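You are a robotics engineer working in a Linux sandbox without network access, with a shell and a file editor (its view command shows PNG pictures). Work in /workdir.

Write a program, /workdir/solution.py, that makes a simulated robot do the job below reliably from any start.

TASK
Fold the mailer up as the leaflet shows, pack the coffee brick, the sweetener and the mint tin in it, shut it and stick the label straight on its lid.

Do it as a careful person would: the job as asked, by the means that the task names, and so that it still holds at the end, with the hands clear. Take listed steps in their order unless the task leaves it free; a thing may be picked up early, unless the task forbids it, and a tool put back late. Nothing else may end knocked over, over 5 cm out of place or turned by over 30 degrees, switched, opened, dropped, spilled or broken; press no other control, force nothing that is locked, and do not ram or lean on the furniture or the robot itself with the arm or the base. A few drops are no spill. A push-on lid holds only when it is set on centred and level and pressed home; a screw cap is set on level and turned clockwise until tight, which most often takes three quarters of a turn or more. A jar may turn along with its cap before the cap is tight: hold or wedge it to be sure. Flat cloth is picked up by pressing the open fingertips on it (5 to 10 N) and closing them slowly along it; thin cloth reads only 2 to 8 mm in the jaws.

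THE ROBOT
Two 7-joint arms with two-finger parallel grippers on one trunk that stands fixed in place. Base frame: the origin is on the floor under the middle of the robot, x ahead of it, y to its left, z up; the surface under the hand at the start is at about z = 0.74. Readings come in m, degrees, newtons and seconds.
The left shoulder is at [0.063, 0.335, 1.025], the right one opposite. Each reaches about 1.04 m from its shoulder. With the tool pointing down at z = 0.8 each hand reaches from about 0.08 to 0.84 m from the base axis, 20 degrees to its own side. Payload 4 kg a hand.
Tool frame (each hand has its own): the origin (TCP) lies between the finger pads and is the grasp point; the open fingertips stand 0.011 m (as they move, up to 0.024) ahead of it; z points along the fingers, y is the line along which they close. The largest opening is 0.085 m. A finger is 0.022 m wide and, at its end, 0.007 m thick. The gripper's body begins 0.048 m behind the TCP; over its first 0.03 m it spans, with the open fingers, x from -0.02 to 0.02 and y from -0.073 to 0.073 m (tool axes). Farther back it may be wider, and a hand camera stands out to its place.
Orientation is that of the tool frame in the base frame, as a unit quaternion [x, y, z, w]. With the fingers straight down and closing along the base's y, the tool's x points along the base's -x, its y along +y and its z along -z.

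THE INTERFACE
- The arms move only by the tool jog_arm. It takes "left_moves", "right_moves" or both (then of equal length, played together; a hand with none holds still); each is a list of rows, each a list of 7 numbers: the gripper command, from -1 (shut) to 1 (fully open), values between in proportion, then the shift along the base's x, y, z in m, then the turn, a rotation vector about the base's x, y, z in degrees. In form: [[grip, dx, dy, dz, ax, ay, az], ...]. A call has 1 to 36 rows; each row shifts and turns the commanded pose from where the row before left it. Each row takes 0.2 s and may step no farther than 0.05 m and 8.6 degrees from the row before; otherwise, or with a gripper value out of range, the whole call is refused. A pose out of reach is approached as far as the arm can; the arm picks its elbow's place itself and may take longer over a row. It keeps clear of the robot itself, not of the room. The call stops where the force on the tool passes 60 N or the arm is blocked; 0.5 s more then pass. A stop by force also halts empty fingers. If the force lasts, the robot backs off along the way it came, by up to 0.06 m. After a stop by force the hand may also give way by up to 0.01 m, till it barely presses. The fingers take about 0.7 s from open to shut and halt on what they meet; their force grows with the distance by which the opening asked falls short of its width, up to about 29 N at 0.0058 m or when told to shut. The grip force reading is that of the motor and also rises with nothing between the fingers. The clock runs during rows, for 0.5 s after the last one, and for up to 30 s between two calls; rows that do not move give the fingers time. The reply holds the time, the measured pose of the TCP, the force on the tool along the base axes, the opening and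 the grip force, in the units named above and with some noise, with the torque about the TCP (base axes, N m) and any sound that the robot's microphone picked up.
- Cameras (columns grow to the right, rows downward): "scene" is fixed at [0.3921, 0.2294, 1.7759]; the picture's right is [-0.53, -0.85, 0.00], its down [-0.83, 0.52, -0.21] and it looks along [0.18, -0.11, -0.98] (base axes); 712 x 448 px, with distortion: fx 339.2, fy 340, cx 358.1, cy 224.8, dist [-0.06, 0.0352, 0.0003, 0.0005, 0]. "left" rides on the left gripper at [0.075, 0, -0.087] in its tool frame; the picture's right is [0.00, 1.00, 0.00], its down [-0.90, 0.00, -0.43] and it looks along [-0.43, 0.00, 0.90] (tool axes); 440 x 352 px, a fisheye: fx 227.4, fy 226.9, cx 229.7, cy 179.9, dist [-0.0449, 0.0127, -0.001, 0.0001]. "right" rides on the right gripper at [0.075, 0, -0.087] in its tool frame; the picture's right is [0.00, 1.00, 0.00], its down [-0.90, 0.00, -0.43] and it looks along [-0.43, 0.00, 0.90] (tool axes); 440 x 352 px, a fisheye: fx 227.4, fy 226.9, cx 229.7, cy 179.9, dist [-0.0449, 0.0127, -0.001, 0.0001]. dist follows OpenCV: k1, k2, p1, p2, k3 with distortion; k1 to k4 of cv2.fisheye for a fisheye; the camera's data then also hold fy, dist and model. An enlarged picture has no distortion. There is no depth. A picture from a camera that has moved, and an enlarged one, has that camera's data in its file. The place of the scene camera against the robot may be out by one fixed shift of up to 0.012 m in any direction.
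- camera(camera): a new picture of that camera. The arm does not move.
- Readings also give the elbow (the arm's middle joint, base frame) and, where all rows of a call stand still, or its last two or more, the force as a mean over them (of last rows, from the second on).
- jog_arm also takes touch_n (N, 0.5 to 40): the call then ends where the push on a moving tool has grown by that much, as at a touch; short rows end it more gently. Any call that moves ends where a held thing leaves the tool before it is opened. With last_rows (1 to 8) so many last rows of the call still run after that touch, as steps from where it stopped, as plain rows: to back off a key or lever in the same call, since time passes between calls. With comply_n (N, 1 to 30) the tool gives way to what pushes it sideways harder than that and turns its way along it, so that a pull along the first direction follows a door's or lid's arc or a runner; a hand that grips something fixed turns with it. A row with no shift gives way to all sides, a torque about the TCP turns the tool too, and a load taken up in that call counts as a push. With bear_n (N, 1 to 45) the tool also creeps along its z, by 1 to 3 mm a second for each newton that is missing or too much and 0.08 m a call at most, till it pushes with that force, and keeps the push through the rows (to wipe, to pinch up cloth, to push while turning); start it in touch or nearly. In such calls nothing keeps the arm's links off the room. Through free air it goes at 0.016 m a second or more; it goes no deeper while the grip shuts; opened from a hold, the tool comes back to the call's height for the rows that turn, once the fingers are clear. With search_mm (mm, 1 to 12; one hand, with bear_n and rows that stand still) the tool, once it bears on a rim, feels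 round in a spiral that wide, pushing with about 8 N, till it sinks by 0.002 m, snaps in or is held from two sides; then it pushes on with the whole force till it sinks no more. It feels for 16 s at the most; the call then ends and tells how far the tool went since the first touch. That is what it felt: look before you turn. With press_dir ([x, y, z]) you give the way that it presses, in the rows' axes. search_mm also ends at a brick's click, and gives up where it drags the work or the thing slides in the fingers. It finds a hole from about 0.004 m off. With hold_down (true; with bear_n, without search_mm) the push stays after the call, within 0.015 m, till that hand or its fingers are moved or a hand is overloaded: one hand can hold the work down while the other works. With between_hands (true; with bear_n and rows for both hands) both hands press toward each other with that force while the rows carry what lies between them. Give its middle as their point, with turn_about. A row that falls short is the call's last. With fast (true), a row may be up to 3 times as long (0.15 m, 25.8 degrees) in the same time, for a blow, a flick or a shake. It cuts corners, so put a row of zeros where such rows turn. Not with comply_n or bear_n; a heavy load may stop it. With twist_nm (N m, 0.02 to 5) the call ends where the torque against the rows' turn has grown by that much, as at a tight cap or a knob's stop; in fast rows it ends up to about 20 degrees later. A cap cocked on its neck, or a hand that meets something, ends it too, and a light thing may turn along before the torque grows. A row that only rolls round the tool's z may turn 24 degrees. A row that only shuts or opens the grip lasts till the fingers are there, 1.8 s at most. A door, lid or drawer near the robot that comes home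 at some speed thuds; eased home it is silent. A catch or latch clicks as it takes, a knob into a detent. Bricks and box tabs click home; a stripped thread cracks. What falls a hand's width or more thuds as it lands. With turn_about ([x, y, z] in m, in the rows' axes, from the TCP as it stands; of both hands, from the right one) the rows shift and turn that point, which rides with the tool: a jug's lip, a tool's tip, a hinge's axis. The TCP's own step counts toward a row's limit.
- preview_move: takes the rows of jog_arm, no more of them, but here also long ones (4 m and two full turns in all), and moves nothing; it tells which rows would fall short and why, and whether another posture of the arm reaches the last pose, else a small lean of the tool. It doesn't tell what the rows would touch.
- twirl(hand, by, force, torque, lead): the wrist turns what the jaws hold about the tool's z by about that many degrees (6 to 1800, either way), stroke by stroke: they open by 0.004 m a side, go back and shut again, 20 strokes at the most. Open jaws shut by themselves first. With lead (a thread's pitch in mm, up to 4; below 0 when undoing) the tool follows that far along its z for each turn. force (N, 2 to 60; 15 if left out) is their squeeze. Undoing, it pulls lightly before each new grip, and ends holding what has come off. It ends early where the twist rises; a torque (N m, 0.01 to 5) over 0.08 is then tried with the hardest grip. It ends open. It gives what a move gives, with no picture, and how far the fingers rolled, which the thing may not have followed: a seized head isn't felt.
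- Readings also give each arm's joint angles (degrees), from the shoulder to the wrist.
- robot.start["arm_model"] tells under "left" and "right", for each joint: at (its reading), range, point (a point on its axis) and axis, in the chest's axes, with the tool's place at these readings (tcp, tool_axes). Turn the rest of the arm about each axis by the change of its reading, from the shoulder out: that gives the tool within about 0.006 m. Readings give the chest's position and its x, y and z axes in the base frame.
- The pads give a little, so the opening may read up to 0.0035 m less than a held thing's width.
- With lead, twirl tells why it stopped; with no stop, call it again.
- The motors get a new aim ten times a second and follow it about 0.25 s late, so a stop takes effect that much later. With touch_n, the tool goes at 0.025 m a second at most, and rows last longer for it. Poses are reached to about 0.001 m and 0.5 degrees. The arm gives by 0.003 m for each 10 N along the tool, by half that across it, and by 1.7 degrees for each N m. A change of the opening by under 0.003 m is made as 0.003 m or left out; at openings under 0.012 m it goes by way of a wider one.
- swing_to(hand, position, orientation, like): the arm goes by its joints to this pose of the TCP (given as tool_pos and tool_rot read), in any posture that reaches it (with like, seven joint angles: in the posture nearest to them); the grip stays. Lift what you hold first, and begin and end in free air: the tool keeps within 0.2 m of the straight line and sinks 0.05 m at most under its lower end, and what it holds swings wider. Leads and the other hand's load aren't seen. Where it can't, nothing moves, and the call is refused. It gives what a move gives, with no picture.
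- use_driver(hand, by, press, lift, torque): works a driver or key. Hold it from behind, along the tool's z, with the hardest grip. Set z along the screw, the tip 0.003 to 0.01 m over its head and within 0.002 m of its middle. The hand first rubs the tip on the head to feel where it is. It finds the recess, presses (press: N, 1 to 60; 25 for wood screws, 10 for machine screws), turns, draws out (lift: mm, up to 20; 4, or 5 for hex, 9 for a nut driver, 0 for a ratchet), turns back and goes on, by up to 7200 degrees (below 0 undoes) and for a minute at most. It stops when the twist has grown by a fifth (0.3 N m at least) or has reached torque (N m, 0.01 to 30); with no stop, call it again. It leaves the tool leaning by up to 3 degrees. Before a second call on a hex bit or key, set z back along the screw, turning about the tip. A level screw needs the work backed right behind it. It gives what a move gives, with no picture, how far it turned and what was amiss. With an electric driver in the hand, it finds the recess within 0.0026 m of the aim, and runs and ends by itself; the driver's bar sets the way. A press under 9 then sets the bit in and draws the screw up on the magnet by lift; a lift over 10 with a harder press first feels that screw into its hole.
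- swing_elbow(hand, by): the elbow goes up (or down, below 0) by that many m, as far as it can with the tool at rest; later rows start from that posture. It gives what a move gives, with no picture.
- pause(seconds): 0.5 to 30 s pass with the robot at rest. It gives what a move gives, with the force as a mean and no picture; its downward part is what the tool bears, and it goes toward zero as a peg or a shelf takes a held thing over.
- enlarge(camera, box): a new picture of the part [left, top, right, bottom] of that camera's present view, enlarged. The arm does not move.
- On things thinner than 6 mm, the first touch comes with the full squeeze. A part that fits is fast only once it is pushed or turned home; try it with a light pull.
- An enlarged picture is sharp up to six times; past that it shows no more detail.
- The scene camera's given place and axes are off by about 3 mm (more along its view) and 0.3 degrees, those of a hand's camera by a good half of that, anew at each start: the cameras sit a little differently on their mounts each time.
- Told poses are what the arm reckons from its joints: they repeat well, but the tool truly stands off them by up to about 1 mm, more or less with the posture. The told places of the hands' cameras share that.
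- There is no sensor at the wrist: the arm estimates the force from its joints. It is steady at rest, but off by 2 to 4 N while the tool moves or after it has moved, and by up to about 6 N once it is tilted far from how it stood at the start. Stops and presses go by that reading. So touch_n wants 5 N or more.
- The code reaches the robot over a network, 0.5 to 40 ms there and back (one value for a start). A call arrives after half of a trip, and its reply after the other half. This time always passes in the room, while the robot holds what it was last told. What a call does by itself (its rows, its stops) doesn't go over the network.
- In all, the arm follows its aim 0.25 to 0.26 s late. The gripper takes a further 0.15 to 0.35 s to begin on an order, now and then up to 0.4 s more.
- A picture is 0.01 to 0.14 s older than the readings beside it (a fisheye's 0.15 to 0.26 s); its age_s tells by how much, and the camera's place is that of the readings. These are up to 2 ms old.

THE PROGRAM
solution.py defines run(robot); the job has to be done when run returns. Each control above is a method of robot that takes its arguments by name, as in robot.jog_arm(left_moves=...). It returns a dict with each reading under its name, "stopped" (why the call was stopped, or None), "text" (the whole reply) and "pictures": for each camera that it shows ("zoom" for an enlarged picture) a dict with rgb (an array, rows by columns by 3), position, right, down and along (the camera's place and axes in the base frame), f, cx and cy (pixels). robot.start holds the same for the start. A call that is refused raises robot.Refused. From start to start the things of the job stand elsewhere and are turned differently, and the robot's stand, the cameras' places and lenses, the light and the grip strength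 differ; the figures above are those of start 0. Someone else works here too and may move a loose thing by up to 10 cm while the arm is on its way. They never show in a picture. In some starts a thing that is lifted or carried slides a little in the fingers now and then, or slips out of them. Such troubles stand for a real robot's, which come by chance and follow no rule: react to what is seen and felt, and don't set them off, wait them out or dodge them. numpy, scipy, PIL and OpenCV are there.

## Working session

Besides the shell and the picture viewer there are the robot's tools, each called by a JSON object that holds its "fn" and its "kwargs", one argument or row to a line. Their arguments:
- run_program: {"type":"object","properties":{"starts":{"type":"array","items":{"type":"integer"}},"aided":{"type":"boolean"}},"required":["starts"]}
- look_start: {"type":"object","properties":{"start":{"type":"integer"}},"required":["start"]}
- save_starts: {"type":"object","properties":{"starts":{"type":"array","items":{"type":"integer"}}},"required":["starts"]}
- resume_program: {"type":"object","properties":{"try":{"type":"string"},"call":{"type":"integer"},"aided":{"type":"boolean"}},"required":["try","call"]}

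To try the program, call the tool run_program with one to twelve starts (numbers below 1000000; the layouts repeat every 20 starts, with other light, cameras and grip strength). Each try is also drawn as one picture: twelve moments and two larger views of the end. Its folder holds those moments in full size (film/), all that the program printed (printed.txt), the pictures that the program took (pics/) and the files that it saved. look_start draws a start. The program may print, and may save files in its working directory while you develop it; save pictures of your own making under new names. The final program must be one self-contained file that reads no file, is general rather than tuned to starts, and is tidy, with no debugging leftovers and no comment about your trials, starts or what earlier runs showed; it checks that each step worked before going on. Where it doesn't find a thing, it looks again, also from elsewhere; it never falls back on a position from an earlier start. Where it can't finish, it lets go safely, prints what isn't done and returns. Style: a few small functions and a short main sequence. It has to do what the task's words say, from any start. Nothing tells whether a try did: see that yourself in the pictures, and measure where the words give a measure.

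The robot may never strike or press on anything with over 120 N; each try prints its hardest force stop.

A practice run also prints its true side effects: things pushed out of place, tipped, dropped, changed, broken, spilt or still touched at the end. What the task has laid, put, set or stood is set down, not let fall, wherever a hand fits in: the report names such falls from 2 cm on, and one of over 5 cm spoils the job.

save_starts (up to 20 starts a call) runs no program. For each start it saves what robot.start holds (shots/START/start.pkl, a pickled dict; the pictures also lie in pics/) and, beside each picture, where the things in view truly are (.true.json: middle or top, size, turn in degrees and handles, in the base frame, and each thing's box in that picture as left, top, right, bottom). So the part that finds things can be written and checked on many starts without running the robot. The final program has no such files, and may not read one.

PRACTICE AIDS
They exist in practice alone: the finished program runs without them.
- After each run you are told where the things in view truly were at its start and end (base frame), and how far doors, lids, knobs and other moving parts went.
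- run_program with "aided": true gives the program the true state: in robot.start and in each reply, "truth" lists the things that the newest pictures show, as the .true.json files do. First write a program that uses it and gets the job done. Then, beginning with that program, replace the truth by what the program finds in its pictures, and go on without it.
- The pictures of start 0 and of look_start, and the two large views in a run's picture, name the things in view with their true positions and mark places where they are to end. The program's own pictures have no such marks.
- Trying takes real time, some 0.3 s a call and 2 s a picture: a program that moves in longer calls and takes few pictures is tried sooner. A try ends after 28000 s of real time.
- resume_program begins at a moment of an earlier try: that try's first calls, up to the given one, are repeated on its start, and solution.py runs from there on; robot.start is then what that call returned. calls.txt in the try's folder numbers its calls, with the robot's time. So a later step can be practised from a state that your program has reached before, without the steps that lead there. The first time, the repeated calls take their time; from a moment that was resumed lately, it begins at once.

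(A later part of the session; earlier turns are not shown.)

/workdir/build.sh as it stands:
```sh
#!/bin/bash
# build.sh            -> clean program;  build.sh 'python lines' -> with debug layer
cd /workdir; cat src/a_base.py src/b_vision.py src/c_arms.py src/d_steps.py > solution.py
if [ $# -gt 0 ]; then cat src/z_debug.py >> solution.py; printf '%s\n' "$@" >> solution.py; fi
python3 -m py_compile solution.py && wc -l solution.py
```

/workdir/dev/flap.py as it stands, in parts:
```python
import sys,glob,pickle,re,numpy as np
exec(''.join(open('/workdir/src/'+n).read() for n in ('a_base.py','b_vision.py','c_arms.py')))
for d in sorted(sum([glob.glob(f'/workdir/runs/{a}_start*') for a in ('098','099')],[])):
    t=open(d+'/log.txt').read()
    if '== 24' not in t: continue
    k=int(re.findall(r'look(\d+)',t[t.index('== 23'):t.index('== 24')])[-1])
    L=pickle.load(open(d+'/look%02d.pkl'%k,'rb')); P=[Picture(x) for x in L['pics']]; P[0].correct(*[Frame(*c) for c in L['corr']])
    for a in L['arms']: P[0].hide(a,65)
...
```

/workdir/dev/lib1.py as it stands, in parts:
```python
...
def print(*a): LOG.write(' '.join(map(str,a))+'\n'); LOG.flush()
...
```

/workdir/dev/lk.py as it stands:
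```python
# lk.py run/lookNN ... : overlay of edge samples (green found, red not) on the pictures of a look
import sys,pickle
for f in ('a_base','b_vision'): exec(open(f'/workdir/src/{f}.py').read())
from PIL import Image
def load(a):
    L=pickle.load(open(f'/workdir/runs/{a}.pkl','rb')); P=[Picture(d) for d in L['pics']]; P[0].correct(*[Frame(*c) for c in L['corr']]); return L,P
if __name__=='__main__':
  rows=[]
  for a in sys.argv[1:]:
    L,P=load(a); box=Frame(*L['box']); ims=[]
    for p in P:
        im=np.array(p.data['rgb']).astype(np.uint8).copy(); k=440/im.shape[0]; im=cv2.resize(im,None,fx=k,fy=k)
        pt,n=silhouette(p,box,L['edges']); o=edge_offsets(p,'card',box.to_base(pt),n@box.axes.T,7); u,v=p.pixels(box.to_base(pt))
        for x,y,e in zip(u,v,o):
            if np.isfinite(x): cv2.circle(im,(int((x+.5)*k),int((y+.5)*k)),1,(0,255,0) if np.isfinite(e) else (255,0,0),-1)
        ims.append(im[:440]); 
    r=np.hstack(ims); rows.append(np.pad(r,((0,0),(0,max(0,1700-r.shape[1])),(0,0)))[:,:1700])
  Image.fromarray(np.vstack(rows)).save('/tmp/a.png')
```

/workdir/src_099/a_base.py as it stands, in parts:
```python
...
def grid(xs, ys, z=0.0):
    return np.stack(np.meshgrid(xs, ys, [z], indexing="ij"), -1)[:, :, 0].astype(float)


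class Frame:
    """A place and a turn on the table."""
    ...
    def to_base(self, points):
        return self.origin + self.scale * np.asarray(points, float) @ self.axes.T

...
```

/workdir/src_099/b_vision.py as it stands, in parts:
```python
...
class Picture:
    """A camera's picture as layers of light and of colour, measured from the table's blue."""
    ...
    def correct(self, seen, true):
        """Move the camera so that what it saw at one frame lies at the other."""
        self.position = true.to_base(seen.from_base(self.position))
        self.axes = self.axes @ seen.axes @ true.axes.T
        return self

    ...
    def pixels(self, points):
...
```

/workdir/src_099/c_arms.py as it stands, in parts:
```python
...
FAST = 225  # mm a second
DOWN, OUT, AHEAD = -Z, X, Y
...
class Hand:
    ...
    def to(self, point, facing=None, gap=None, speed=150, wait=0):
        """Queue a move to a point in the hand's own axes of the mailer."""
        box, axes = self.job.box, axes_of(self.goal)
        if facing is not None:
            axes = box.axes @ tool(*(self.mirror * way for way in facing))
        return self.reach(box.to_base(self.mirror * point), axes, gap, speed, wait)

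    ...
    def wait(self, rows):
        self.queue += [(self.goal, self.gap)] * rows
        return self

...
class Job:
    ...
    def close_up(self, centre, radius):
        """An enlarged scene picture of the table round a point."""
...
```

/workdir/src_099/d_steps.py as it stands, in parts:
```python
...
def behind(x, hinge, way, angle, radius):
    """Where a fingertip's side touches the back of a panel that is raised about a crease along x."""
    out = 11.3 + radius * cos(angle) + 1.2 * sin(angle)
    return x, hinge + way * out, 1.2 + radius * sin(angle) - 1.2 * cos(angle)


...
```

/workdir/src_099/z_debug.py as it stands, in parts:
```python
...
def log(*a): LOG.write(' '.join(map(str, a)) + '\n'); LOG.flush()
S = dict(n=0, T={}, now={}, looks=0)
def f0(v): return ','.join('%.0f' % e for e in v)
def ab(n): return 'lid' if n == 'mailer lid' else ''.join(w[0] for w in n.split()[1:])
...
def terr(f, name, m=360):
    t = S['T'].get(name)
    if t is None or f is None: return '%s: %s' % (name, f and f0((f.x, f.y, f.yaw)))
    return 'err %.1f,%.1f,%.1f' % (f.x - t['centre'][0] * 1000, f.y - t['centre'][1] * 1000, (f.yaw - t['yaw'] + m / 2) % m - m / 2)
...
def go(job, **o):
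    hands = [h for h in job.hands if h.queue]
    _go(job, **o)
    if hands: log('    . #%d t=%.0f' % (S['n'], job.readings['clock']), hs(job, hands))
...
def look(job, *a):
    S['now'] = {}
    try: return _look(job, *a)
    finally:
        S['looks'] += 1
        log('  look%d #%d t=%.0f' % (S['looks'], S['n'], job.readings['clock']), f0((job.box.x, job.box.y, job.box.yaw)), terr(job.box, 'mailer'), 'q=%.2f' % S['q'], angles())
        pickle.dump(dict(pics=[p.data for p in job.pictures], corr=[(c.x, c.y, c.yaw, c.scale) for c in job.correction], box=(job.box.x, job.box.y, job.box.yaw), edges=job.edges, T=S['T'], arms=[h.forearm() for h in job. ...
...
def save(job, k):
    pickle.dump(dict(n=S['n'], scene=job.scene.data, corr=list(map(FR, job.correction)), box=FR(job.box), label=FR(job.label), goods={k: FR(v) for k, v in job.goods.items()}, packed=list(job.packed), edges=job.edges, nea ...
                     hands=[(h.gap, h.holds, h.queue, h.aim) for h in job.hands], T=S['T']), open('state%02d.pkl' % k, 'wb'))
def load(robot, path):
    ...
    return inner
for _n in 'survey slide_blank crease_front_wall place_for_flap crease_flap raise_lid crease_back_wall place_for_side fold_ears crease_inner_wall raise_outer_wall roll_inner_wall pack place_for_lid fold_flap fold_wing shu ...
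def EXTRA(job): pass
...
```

View /tmp/a.png

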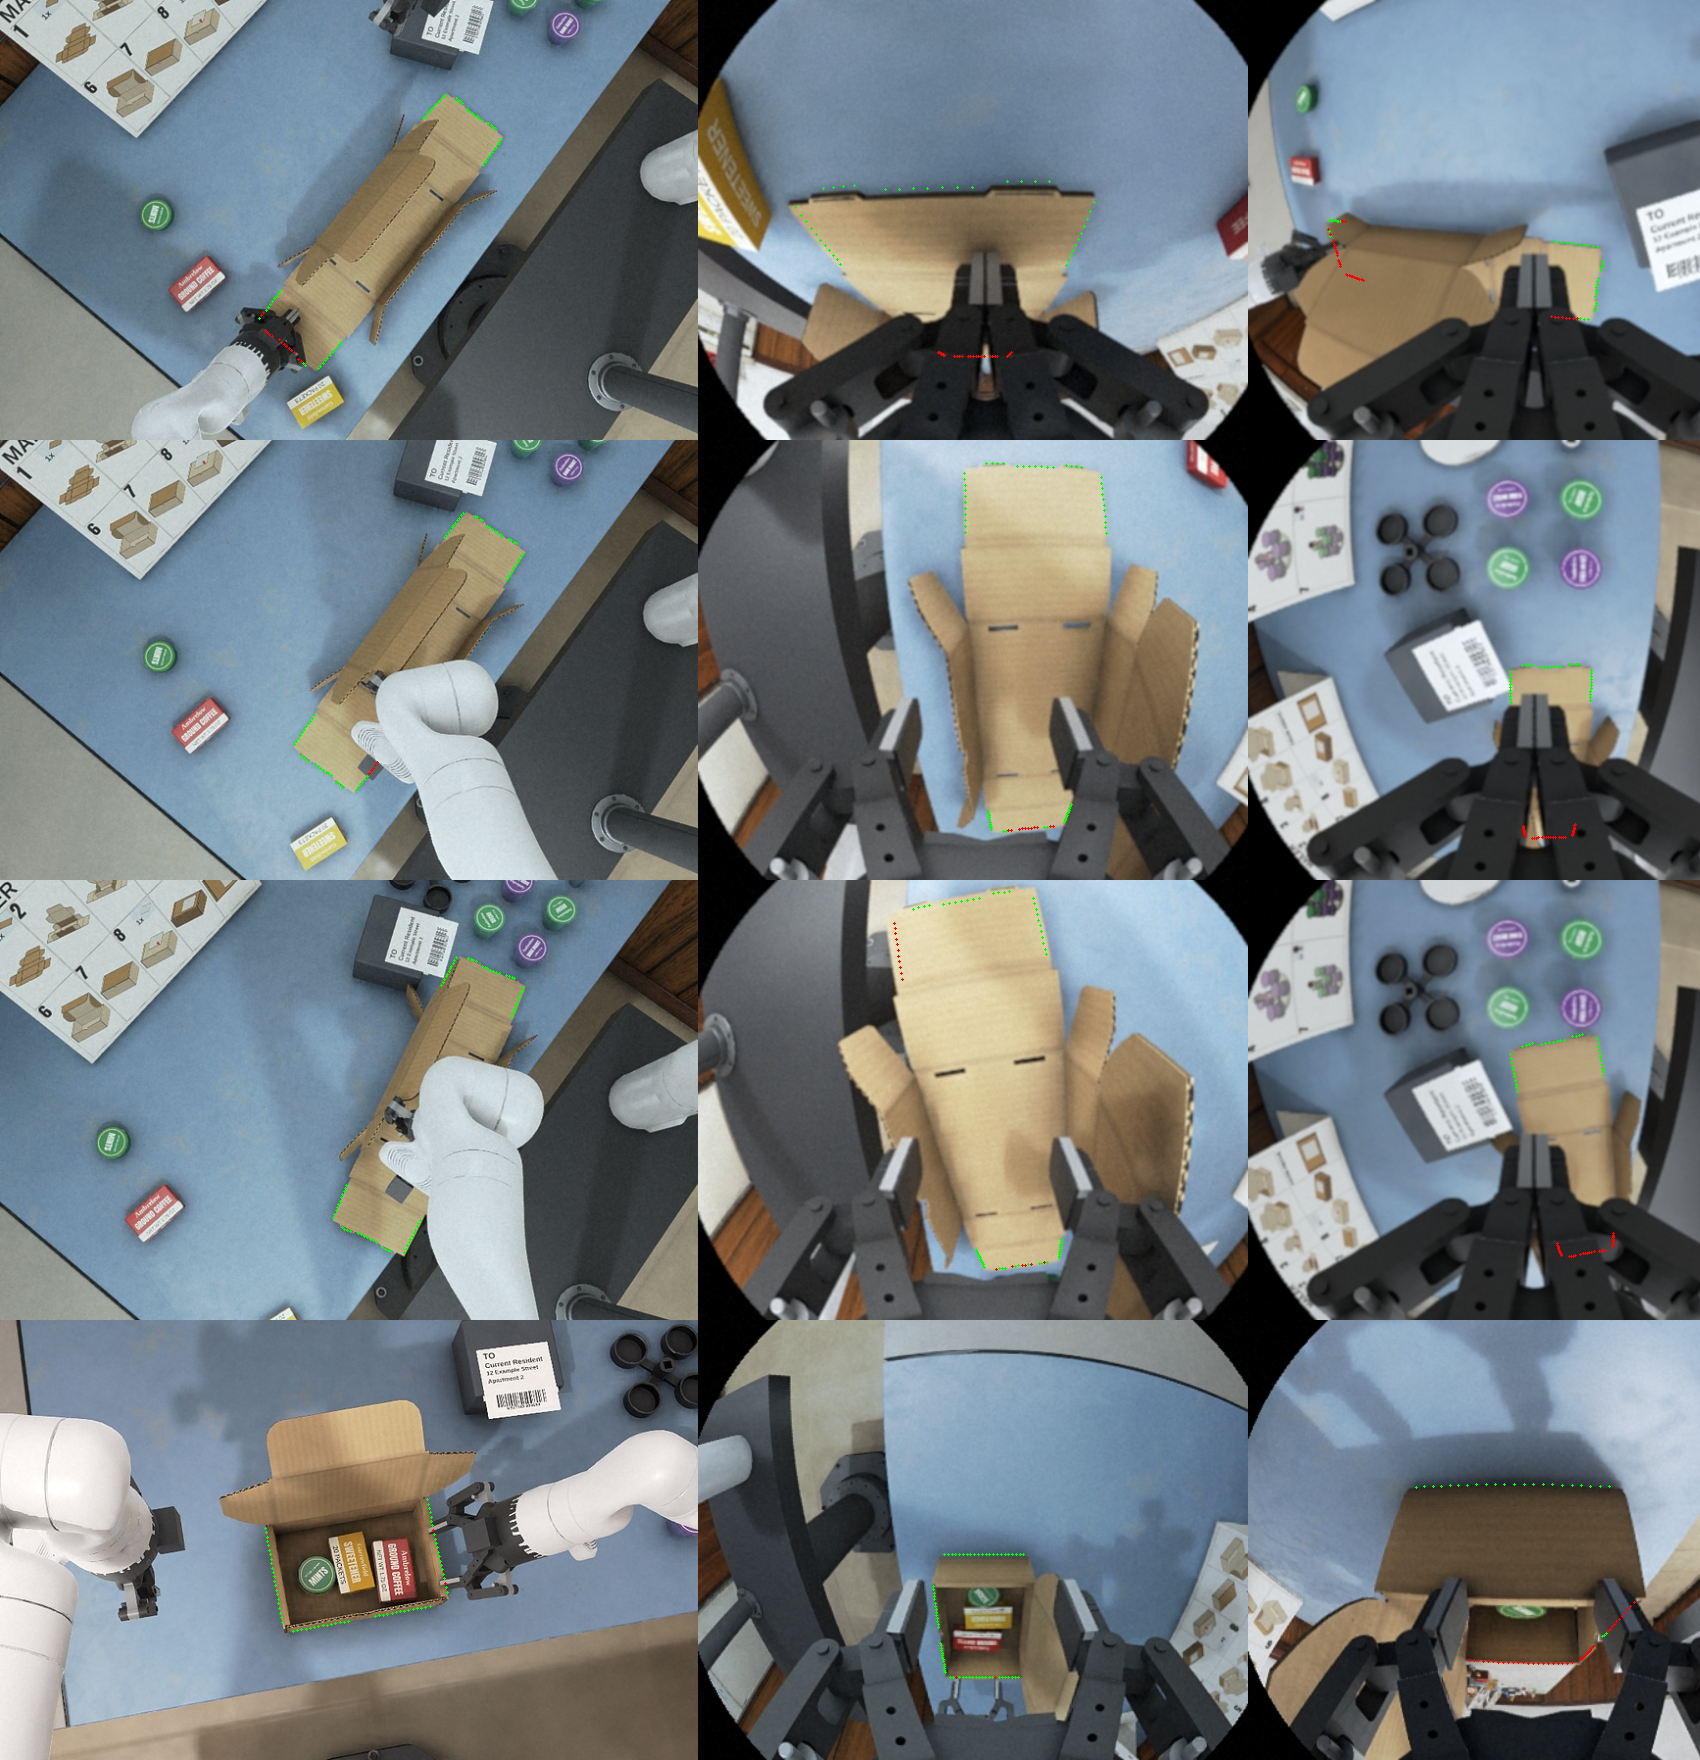

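```bash
cd /workdir && awk '/== 19 /{f=1} /== 20 /{f=0} f' runs/104_start132/log.txt | cut -c1-130 | grep -E "look|==|sight|STOP|FAIL"; python3 dev/lk.py 104_start132/look27 104_start132/look30 104_start132/look34 104_start132/look36
```

```text
== 19 pack mint tin #215 t=460
  look27 #219 t=463 516,25,-99 mailer: 516,25,-99 q=1.00 
   STOP #225 stopped in row 5 (left hand): the held thing left the tool; the commanded pose is now the measured one
  look28 #230 t=479 516,25,-99 mailer: 516,25,-99 q=1.00 
  FAILED
  look29 #239 t=490 516,25,-99 mailer: 516,25,-99 q=1.00 
== 19 pack mint tin #239 t=490
  look30 #243 t=493 516,25,-99 mailer: 516,25,-99 q=1.11 
  look31 #247 t=497 518,23,-99 mailer: 518,23,-99 q=1.00 
  sight #247 mint tin inf,0
  look32 #251 t=500 516,25,-99 mailer: 516,25,-99 q=1.11 
  look33 #260 t=511 516,25,-99 mailer: 516,25,-99 q=1.00 
  look34 #268 t=521 516,23,-99 mailer: 516,23,-99 q=1.04 
  sight #268 mint tin 48,-4
```

View /tmp/a.png

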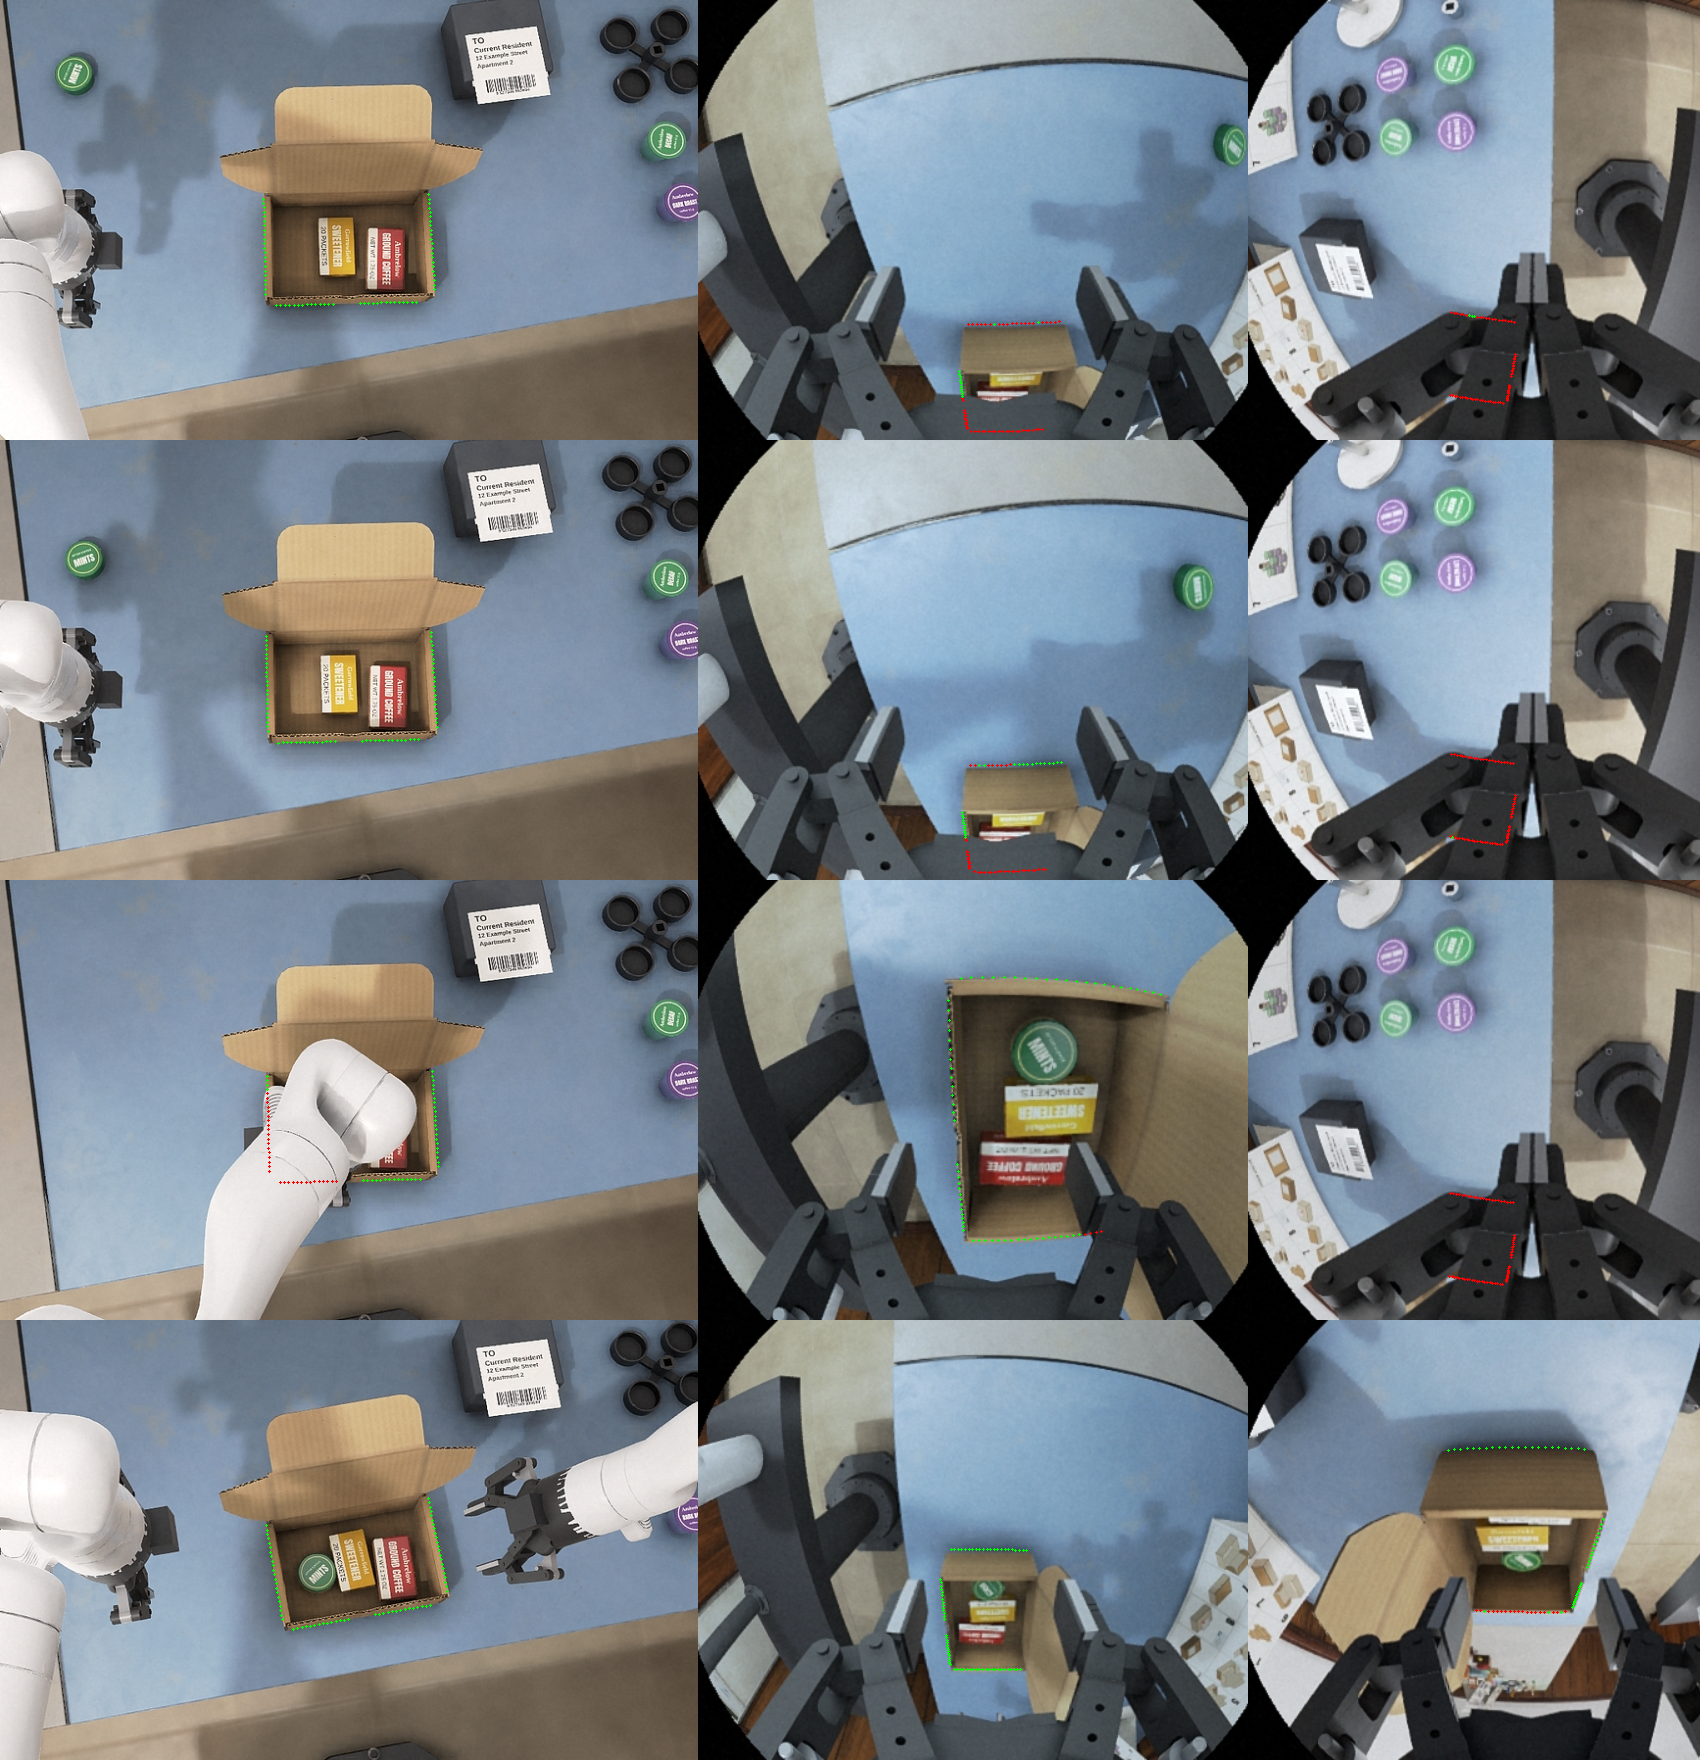

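```bash
cd /workdir && awk '/== 16 /{f=1} /== 19 /{f=0} f' runs/104_start132/log.txt | cut -c1-150 | grep -v good | tail -32; cat > dev/zm.py <<'E'
import sys,glob,pickle,re,numpy as np
exec(''.join(open('/workdir/src/'+n).read() for n in ('a_base.py','b_vision.py')))
from PIL import Image, ImageDraw
def crop(f,t):
    L=pickle.load(open(f,'rb')); p=Picture(L['pics'][0]); p.correct(*[Frame(*c) for c in L['corr']]); box=Frame(*L['box'])
    pts=box.to_base(grid(np.arange(-200,200,2.),np.arange(220,-120,-2.),120)); u,v=p.pixels(pts)
    im=Image.fromarray(cv2.remap(np.asarray(p.data['rgb'],np.uint8),u.T.astype(np.float32),v.T.astype(np.float32),1)); ImageDraw.Draw(im).text((2,2),t,fill='red'); return im
ims=[crop('/workdir/runs/104_start132/look%02d.pkl'%k,'132/%d'%k) for k in range(19,27)]
for d in sorted(sum([glob.glob(f'/workdir/runs/{a}_start*') for a in ('099','104')],[])):
    t=open(d+'/log.txt').read()
    if 'fold_flap' not in t: continue
    k=int(re.findall(r'look(\d+)',t[t.index('fold_flap'):])[0]); ims.append(crop(d+'/look%02d.pkl'%k,d[-3:]))
out=Image.new('RGB',(1600,170*((len(ims)+7)//8)))
for i,m in enumerate(ims): out.paste(m,(200*(i%8),170*(i//8)))
out.save('/tmp/a.png')
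E
python3 dev/zm.py
```

```text
    . #167 t=391 l 100,1,12 e0,1,7 F3,-14,45 o9.2 j39,40,15,117,-39,4,18
   TEXT #168 heard: click, click
    . #168 t=395 l 98,1,9 e-2,0,-3 F4,-11,44 o13.2 j38,41,14,117,-39,3,18
    . #169 t=396 l 99,0,9 e-1,0,-16 F-5,-1,11 o30.4 j39,41,15,117,-39,4,18
== 17 pack coffee brick #169 t=396
    . #170 t=401 l 302,-40,145 e2,0,-5 F-1,1,-1 o80.0 j38,40,63,97,-38,67,-46 | r 417,-53,269 e-0,1,-1 F-1,1,0 o0.0 j-25,7,-19,102,2,71,-84
  look21 #174 t=403 516,25,-99 mailer: 516,25,-99 q=1.07 
    . #177 t=410 l 376,-82,130 e-0,-0,0 F-1,0,2 o80.0 j-36,22,-16,118,-23,29,70
    . #179 t=414 l 378,-89,48 e-0,-0,-0 F-1,1,3 o48.4 j-40,33,-22,125,-26,10,74
    . #180 t=416 l 300,-14,49 e-0,-0,1 F-0,1,1 o48.4 j-3,33,-1,121,-38,6,48
  look22 #183 t=416 516,25,-99 mailer: 516,25,-99 q=1.00 
    . #184 t=421 l -35,1,53 e-1,-1,1 F-0,1,0 o48.4 j70,45,41,104,-39,25,-1
    . #185 t=422 l -34,1,26 e-0,-1,1 F-0,1,1 o48.4 j68,47,37,105,-41,20,1
    . #186 t=423 l -34,1,11 e-0,-1,1 F-2,1,2 o48.4 j66,48,34,105,-42,18,2
    . #187 t=426 l -34,-33,116 e0,-0,1 F-2,0,-0 o54.8 j79,37,49,107,-31,31,-7
    . #188 t=429 l 25,-49,116 e-0,-1,1 F-1,0,-0 o70.0 j70,49,66,93,-47,70,-75
  look23 #192 t=431 518,23,-99 mailer: 518,23,-99 q=1.00 
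  sight #192 coffee brick -32,-12
== 18 pack sweetener #192 t=431
    . #193 t=434 l 299,-41,151 e-1,-1,1 F1,3,-2 o80.0 j20,30,29,96,-16,59,-67 | r 415,-55,269 e-0,1,-1 F-0,1,0 o0.0 j-25,7,-18,102,2,71,-84
  look24 #196 t=434 516,25,-99 mailer: 516,25,-99 q=1.04 
    . #199 t=439 l 358,164,131 e0,-0,1 F0,-1,3 o80.0 j19,47,27,71,-5,49,-42
    . #202 t=445 l 352,161,49 e-0,-1,1 F-1,-1,1 o44.8 j16,52,18,77,2,37,-47
    . #203 t=447 l 300,-17,49 e-0,-0,1 F-1,-1,3 o44.8 j-9,33,-10,121,16,5,-5
  look25 #206 t=447 516,25,-99 mailer: 516,25,-99 q=1.00 
    . #207 t=451 l 31,3,53 e-1,1,1 F-0,0,0 o44.8 j45,37,12,110,10,15,-37
    . #208 t=452 l 31,2,25 e-1,0,0 F-1,-1,1 o44.8 j45,40,13,111,10,11,-38
    . #209 t=454 l 10,3,11 e-1,1,1 F-1,1,3 o44.8 j49,43,14,109,9,10,-40
    . #210 t=456 l 10,-33,116 e0,0,1 F-1,1,1 o50.8 j53,28,15,111,10,24,-40
    . #211 t=459 l 24,-48,115 e-1,0,0 F1,0,-0 o70.0 j52,37,29,92,-20,57,-98
  look26 #215 t=460 518,23,-99 mailer: 518,23,-99 q=1.00 
  sight #215 sweetener 12,4
```

View /tmp/a.png

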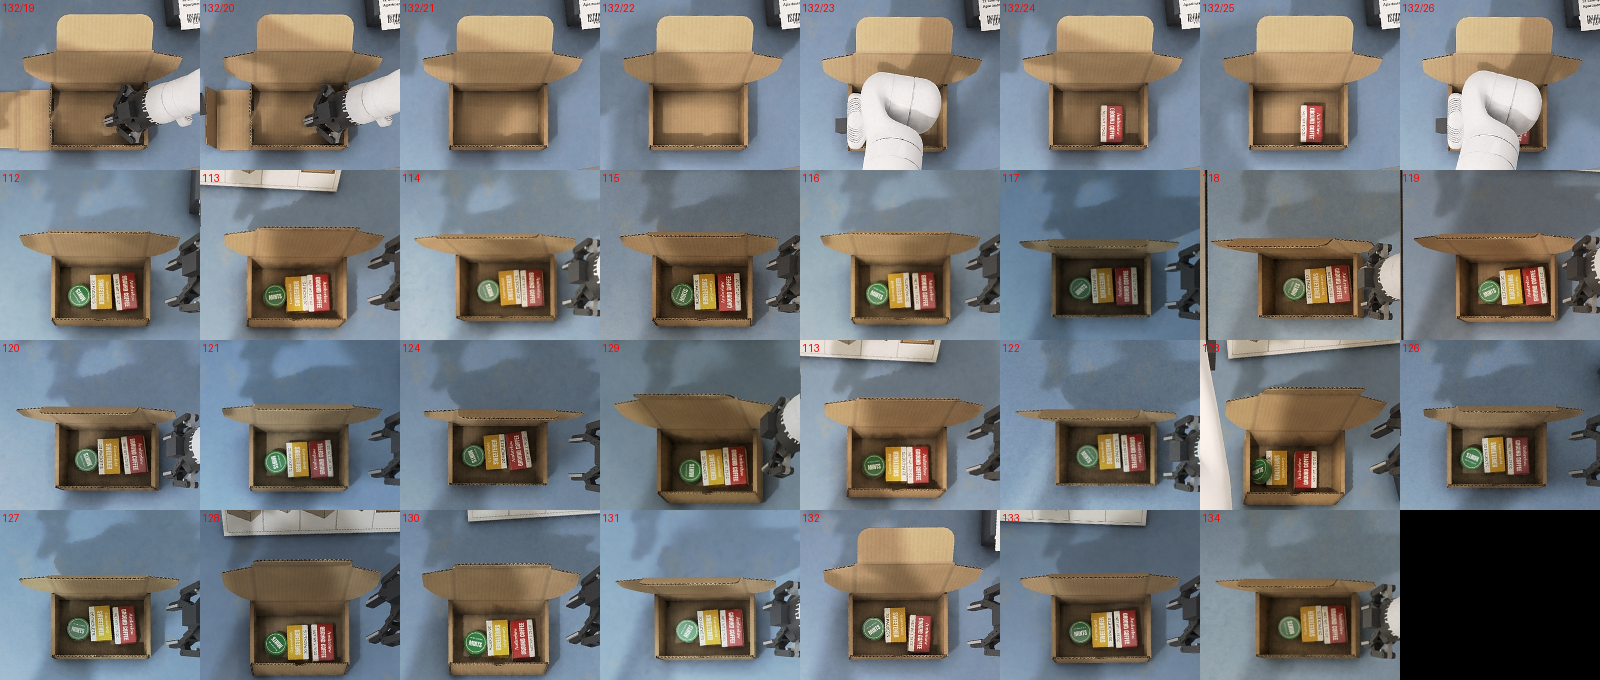

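```bash
cd /workdir && awk '/== 5 /{f=1} /== 16 /{f=0} f' runs/104_start132/log.txt | cut -c1-100 | grep -E "look|==|STOP|TEXT|swing" | tr '\n' ';' | sed 's/mailer: [-0-9,]*//g; s/  */ /g'; echo; awk '/== 12 /{f=1} /== 14 /{f=0} f' runs/104_start132/log.txt | cut -c1-170 | grep -v good; sed -i "s/^ims=\[crop.*/ims=[crop('\/workdir\/runs\/%s\/look%02d.pkl'%(a,k),a[-3:]+'\/%d'%k) for a in sys.argv[1:] for k in range(8,20)]/; /^for d in sorted/,/ims.append(crop(d/d" dev/zm.py; python3 dev/zm.py 104_start132 099_start112
```

```text
== 5 raise_lid #58 t=106; look9 #63 t=112 400,36,-92 q=0.73 ; look10 #72 t=135 393,36,-93 q=0.73 ;== 6 crease_back_wall #72 t=135; look11 #78 t=151 395,29,-94 q=0.43 ;== 7 place_for_side right #78 t=151; look12 #83 t=157 402,31,-92 q=0.79 ;== 8 fold_ears right #85 t=164; look13 #89 t=167 504,29,-90 q=1.00 ; look14 #98 t=195 504,29,-90 q=0.67 ;== 9 crease_inner_wall right #98 t=195; look15 #104 t=209 506,30,-89 q=1.00 ; look16 #110 t=223 506,31,-89 q=0.57 ;== 10 raise_outer_wall right #110 t=223;== 11 roll_inner_wall right #117 t=237; TEXT #124 heard: click, click;== 12 place_for_side left #125 t=269;== 13 fold_ears left #127 t=275; swing #131 t=301 -35,8,-30,102,4,71,-86; look17 #135 t=303 505,32,-89 q=0.68 ; look18 #144 t=330 505,32,-89 q=0.60 ;== 14 crease_inner_wall left #144 t=330; look19 #150 t=344 516,24,-99 q=0.81 ; look20 #156 t=358 516,24,-99 q=0.86 ;== 15 raise_outer_wall left #156 t=358;
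== 12 place_for_side left #125 t=269
    . #127 t=275 l 350,-101,270 e-0,0,-0 F-0,-0,0 o0.0 j3,6,13,102,-2,72,-79 | r 102,-26,144 e2,-6,-6 F1,1,1 o30.0 j3,36,-57,110,-116,-53,88
== 13 fold_ears left #127 t=275
    . #128 t=279 l 229,-30,130 e-1,0,0 F1,-0,-1 o0.0 j15,25,8,105,-5,50,-95 | r 56,-11,108 e1,-6,-6 F-1,0,-0 o0.0 j-18,52,-60,100,-154,-36,47
    . #130 t=283 r 410,-111,270 e1,0,-0 F1,-0,1 o0.0 j-68,26,-85,101,-154,-78,68
   swing #131 t=301 -35,8,-30,102,4,71,-86
    . #132 t=303 r 54,-5,115 e-1,-0,0 F-3,2,0 o0.0 j-6,42,-37,99,-10,35,-102
  look17 #135 t=303 505,32,-89 mailer: 505,32,-89 q=0.68 
    . #136 t=305 r 25,-5,14 e0,0,-0 F-2,2,2 o0.0 j-0,54,-33,100,-10,22,-99
    . #137 t=307 r 25,-5,9 e-1,2,16 F2,-3,29 o0.0 j-1,54,-33,101,-10,20,-98
    . #138 t=307 r 25,-5,9 e-4,5,18 F-2,0,31 o0.0 j-1,54,-34,101,-10,19,-98
    . #141 t=330 l 200,-0,130 e-0,-0,-0 F1,1,-0 o0.0 j26,29,20,99,-12,54,-92
  look18 #144 t=330 505,32,-89 mailer: 505,32,-89 q=0.60 
  sees True 0.0 0.1 0.0 | 0.0 0.0 0.1 | 1.1 1.1 1.1 |
  sees True 0.0 0.0 0.0 | 0.0 -0.0 -0.0 | 1.1 1.1 1.1 |
```

View /tmp/a.png

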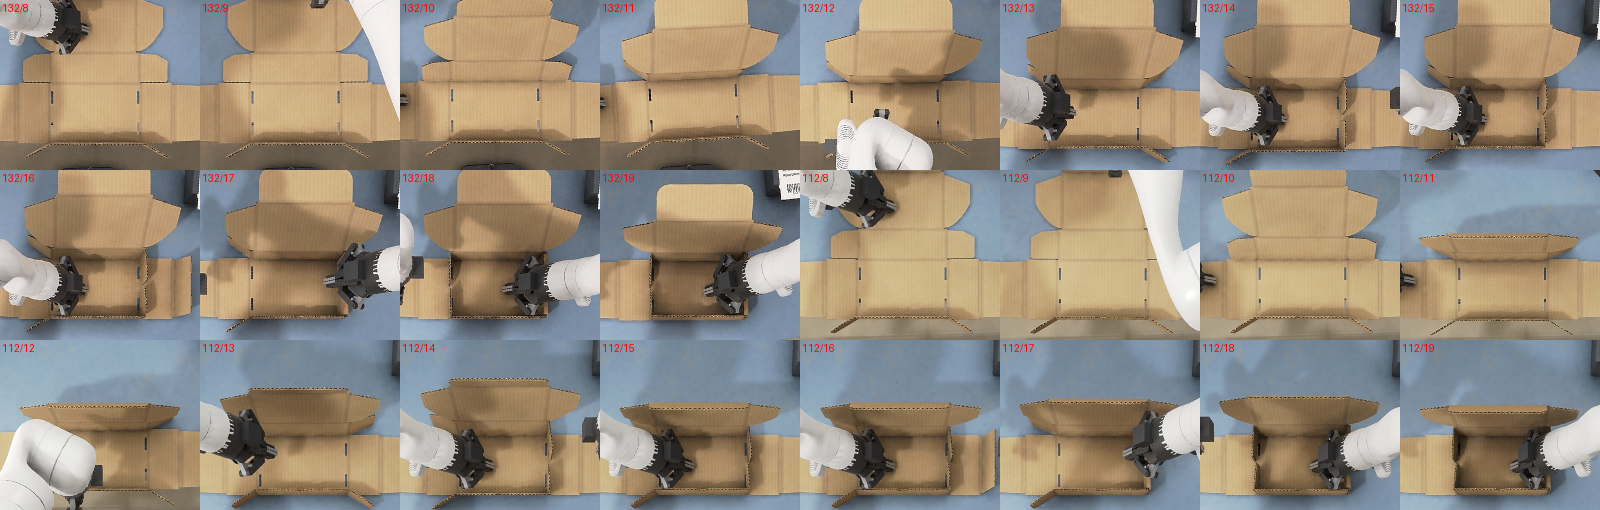

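```bash
cd /workdir && for r in 104_start132 099_start112; do awk '/== 5 /{f=1} /== 7 /{f=0} f' runs/$r/log.txt | cut -c1-150 | tail -8; done; python3 dev/lk.py 104_start132/look10 099_start112/look10 104_start132/look11
```

```text
    . #69 t=135 r 20,249,290 e0,-1,0 F-1,-0,0 o0.0 j26,55,4,18,-14,102,-29
  look10 #72 t=135 393,36,-93 mailer: 393,36,-93 q=0.73 
  sees True 0.2 0.9 1.0 1.0 | 0.2 0.1 0.2 0.2 | 0.3 0.1 -0.0 -0.0 |
== 6 crease_back_wall  #72 t=135
    . #73 t=136 r 20,249,290 e-0,-1,-0 F-1,1,-0 o0.0 j26,52,4,24,-14,98,-28
    . #75 t=151 r 200,170,199 e-0,-0,-1 F-1,2,1 o0.0 j12,30,2,83,-13,65,-7
  look11 #78 t=151 395,29,-94 mailer: 395,29,-94 q=0.43 
  sees True 1.0 1.1 1.0 | 0.2 0.3 0.3 | -0.0 -0.0 -0.1 |
    . #69 t=134 r 19,250,288 e-1,-0,-2 F1,-0,3 o0.0 j26,56,5,16,-15,103,-28
  look10 #72 t=134 398,33,-92 mailer: 398,33,-92 q=0.87 
  sees True 1.0 1.0 1.0 1.0 | 0.2 0.1 0.1 0.1 | 0.3 0.2 0.0 -0.0 |
== 6 crease_back_wall  #72 t=134
    . #73 t=136 r 18,250,289 e-2,-0,-1 F-0,2,3 o0.0 j26,55,5,18,-15,102,-28
    . #75 t=151 r 198,169,200 e-2,-1,0 F-1,0,1 o0.0 j13,31,4,81,-15,66,-5
  look11 #78 t=151 401,33,-91 mailer: 401,33,-91 q=1.07 
  sees True 0.2 0.2 0.2 | 0.3 0.3 0.3 | 0.0 0.0 0.0 |
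```

View /tmp/a.png

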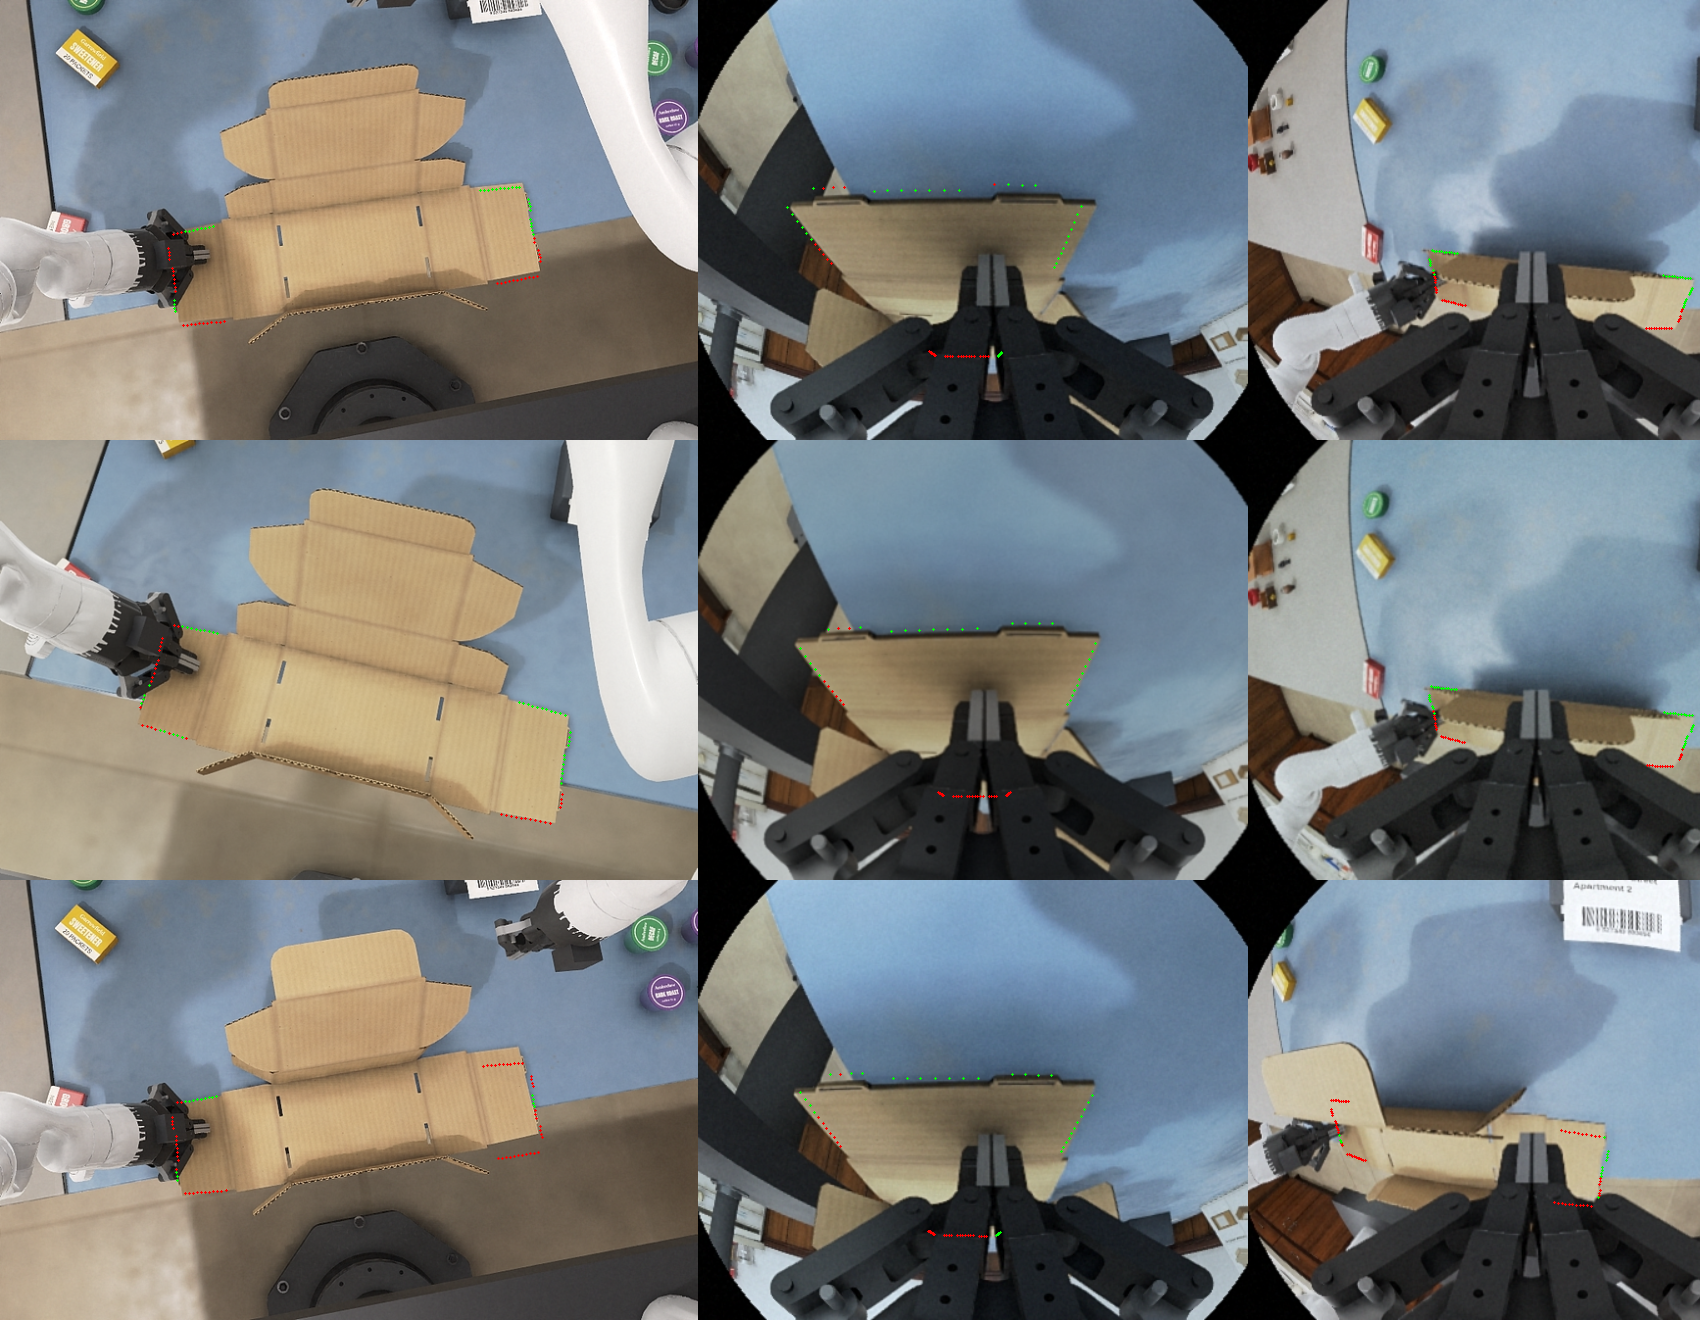

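```bash
cd /workdir && cat > /tmp/t.py <<'E'
def run(robot):
    job = load(robot, '/workdir/runs/104_start132/state06.pkl'); hand = job.right
    def show(tag):
        job.go(); S['now'] = {}
        job.close_up(job.box.to_base((0, 60, 0)), 260)
        t = S['now']; print(tag, ' '.join('%s=%.0f' % (ab(n), t[n]['now']) for n in ('mailer back wall', 'mailer lid', 'mailer tuck flap', 'mailer front wall') if n in t), terr(job.box, 'mailer'), 'F', f0(hand.force))
    hand.to((20, 250, 290), ((-0.2, 0, -1), AHEAD), 0, FAST); show('start')
    hand.to((20, 250, 130), speed=FAST); show('down')
    hand.to((20, 160, 125)); show('in')
    for place in [(75, 130), (90, 130), (105, 130), (120, 130), (122, 90), (124, 52)]:
        hand.to(behind(20, 66.5, 1, *place), speed=120); show(place)
    for angle in (140, 152, 160, 165): hand.to(behind(20, 66.5, 1, angle, 52), speed=30); show(angle)
    hand.wait(15)
    for angle in (140, 120, 100): hand.to(behind(20, 66.5, 1, angle, 52), speed=120); show(angle)
    hand.to((20, 140, 60)); show('back'); hand.to((200, 170, 200)); show('out')
E
./build.sh "$(cat /tmp/t.py)"
```

```text
1691 solution.py
```

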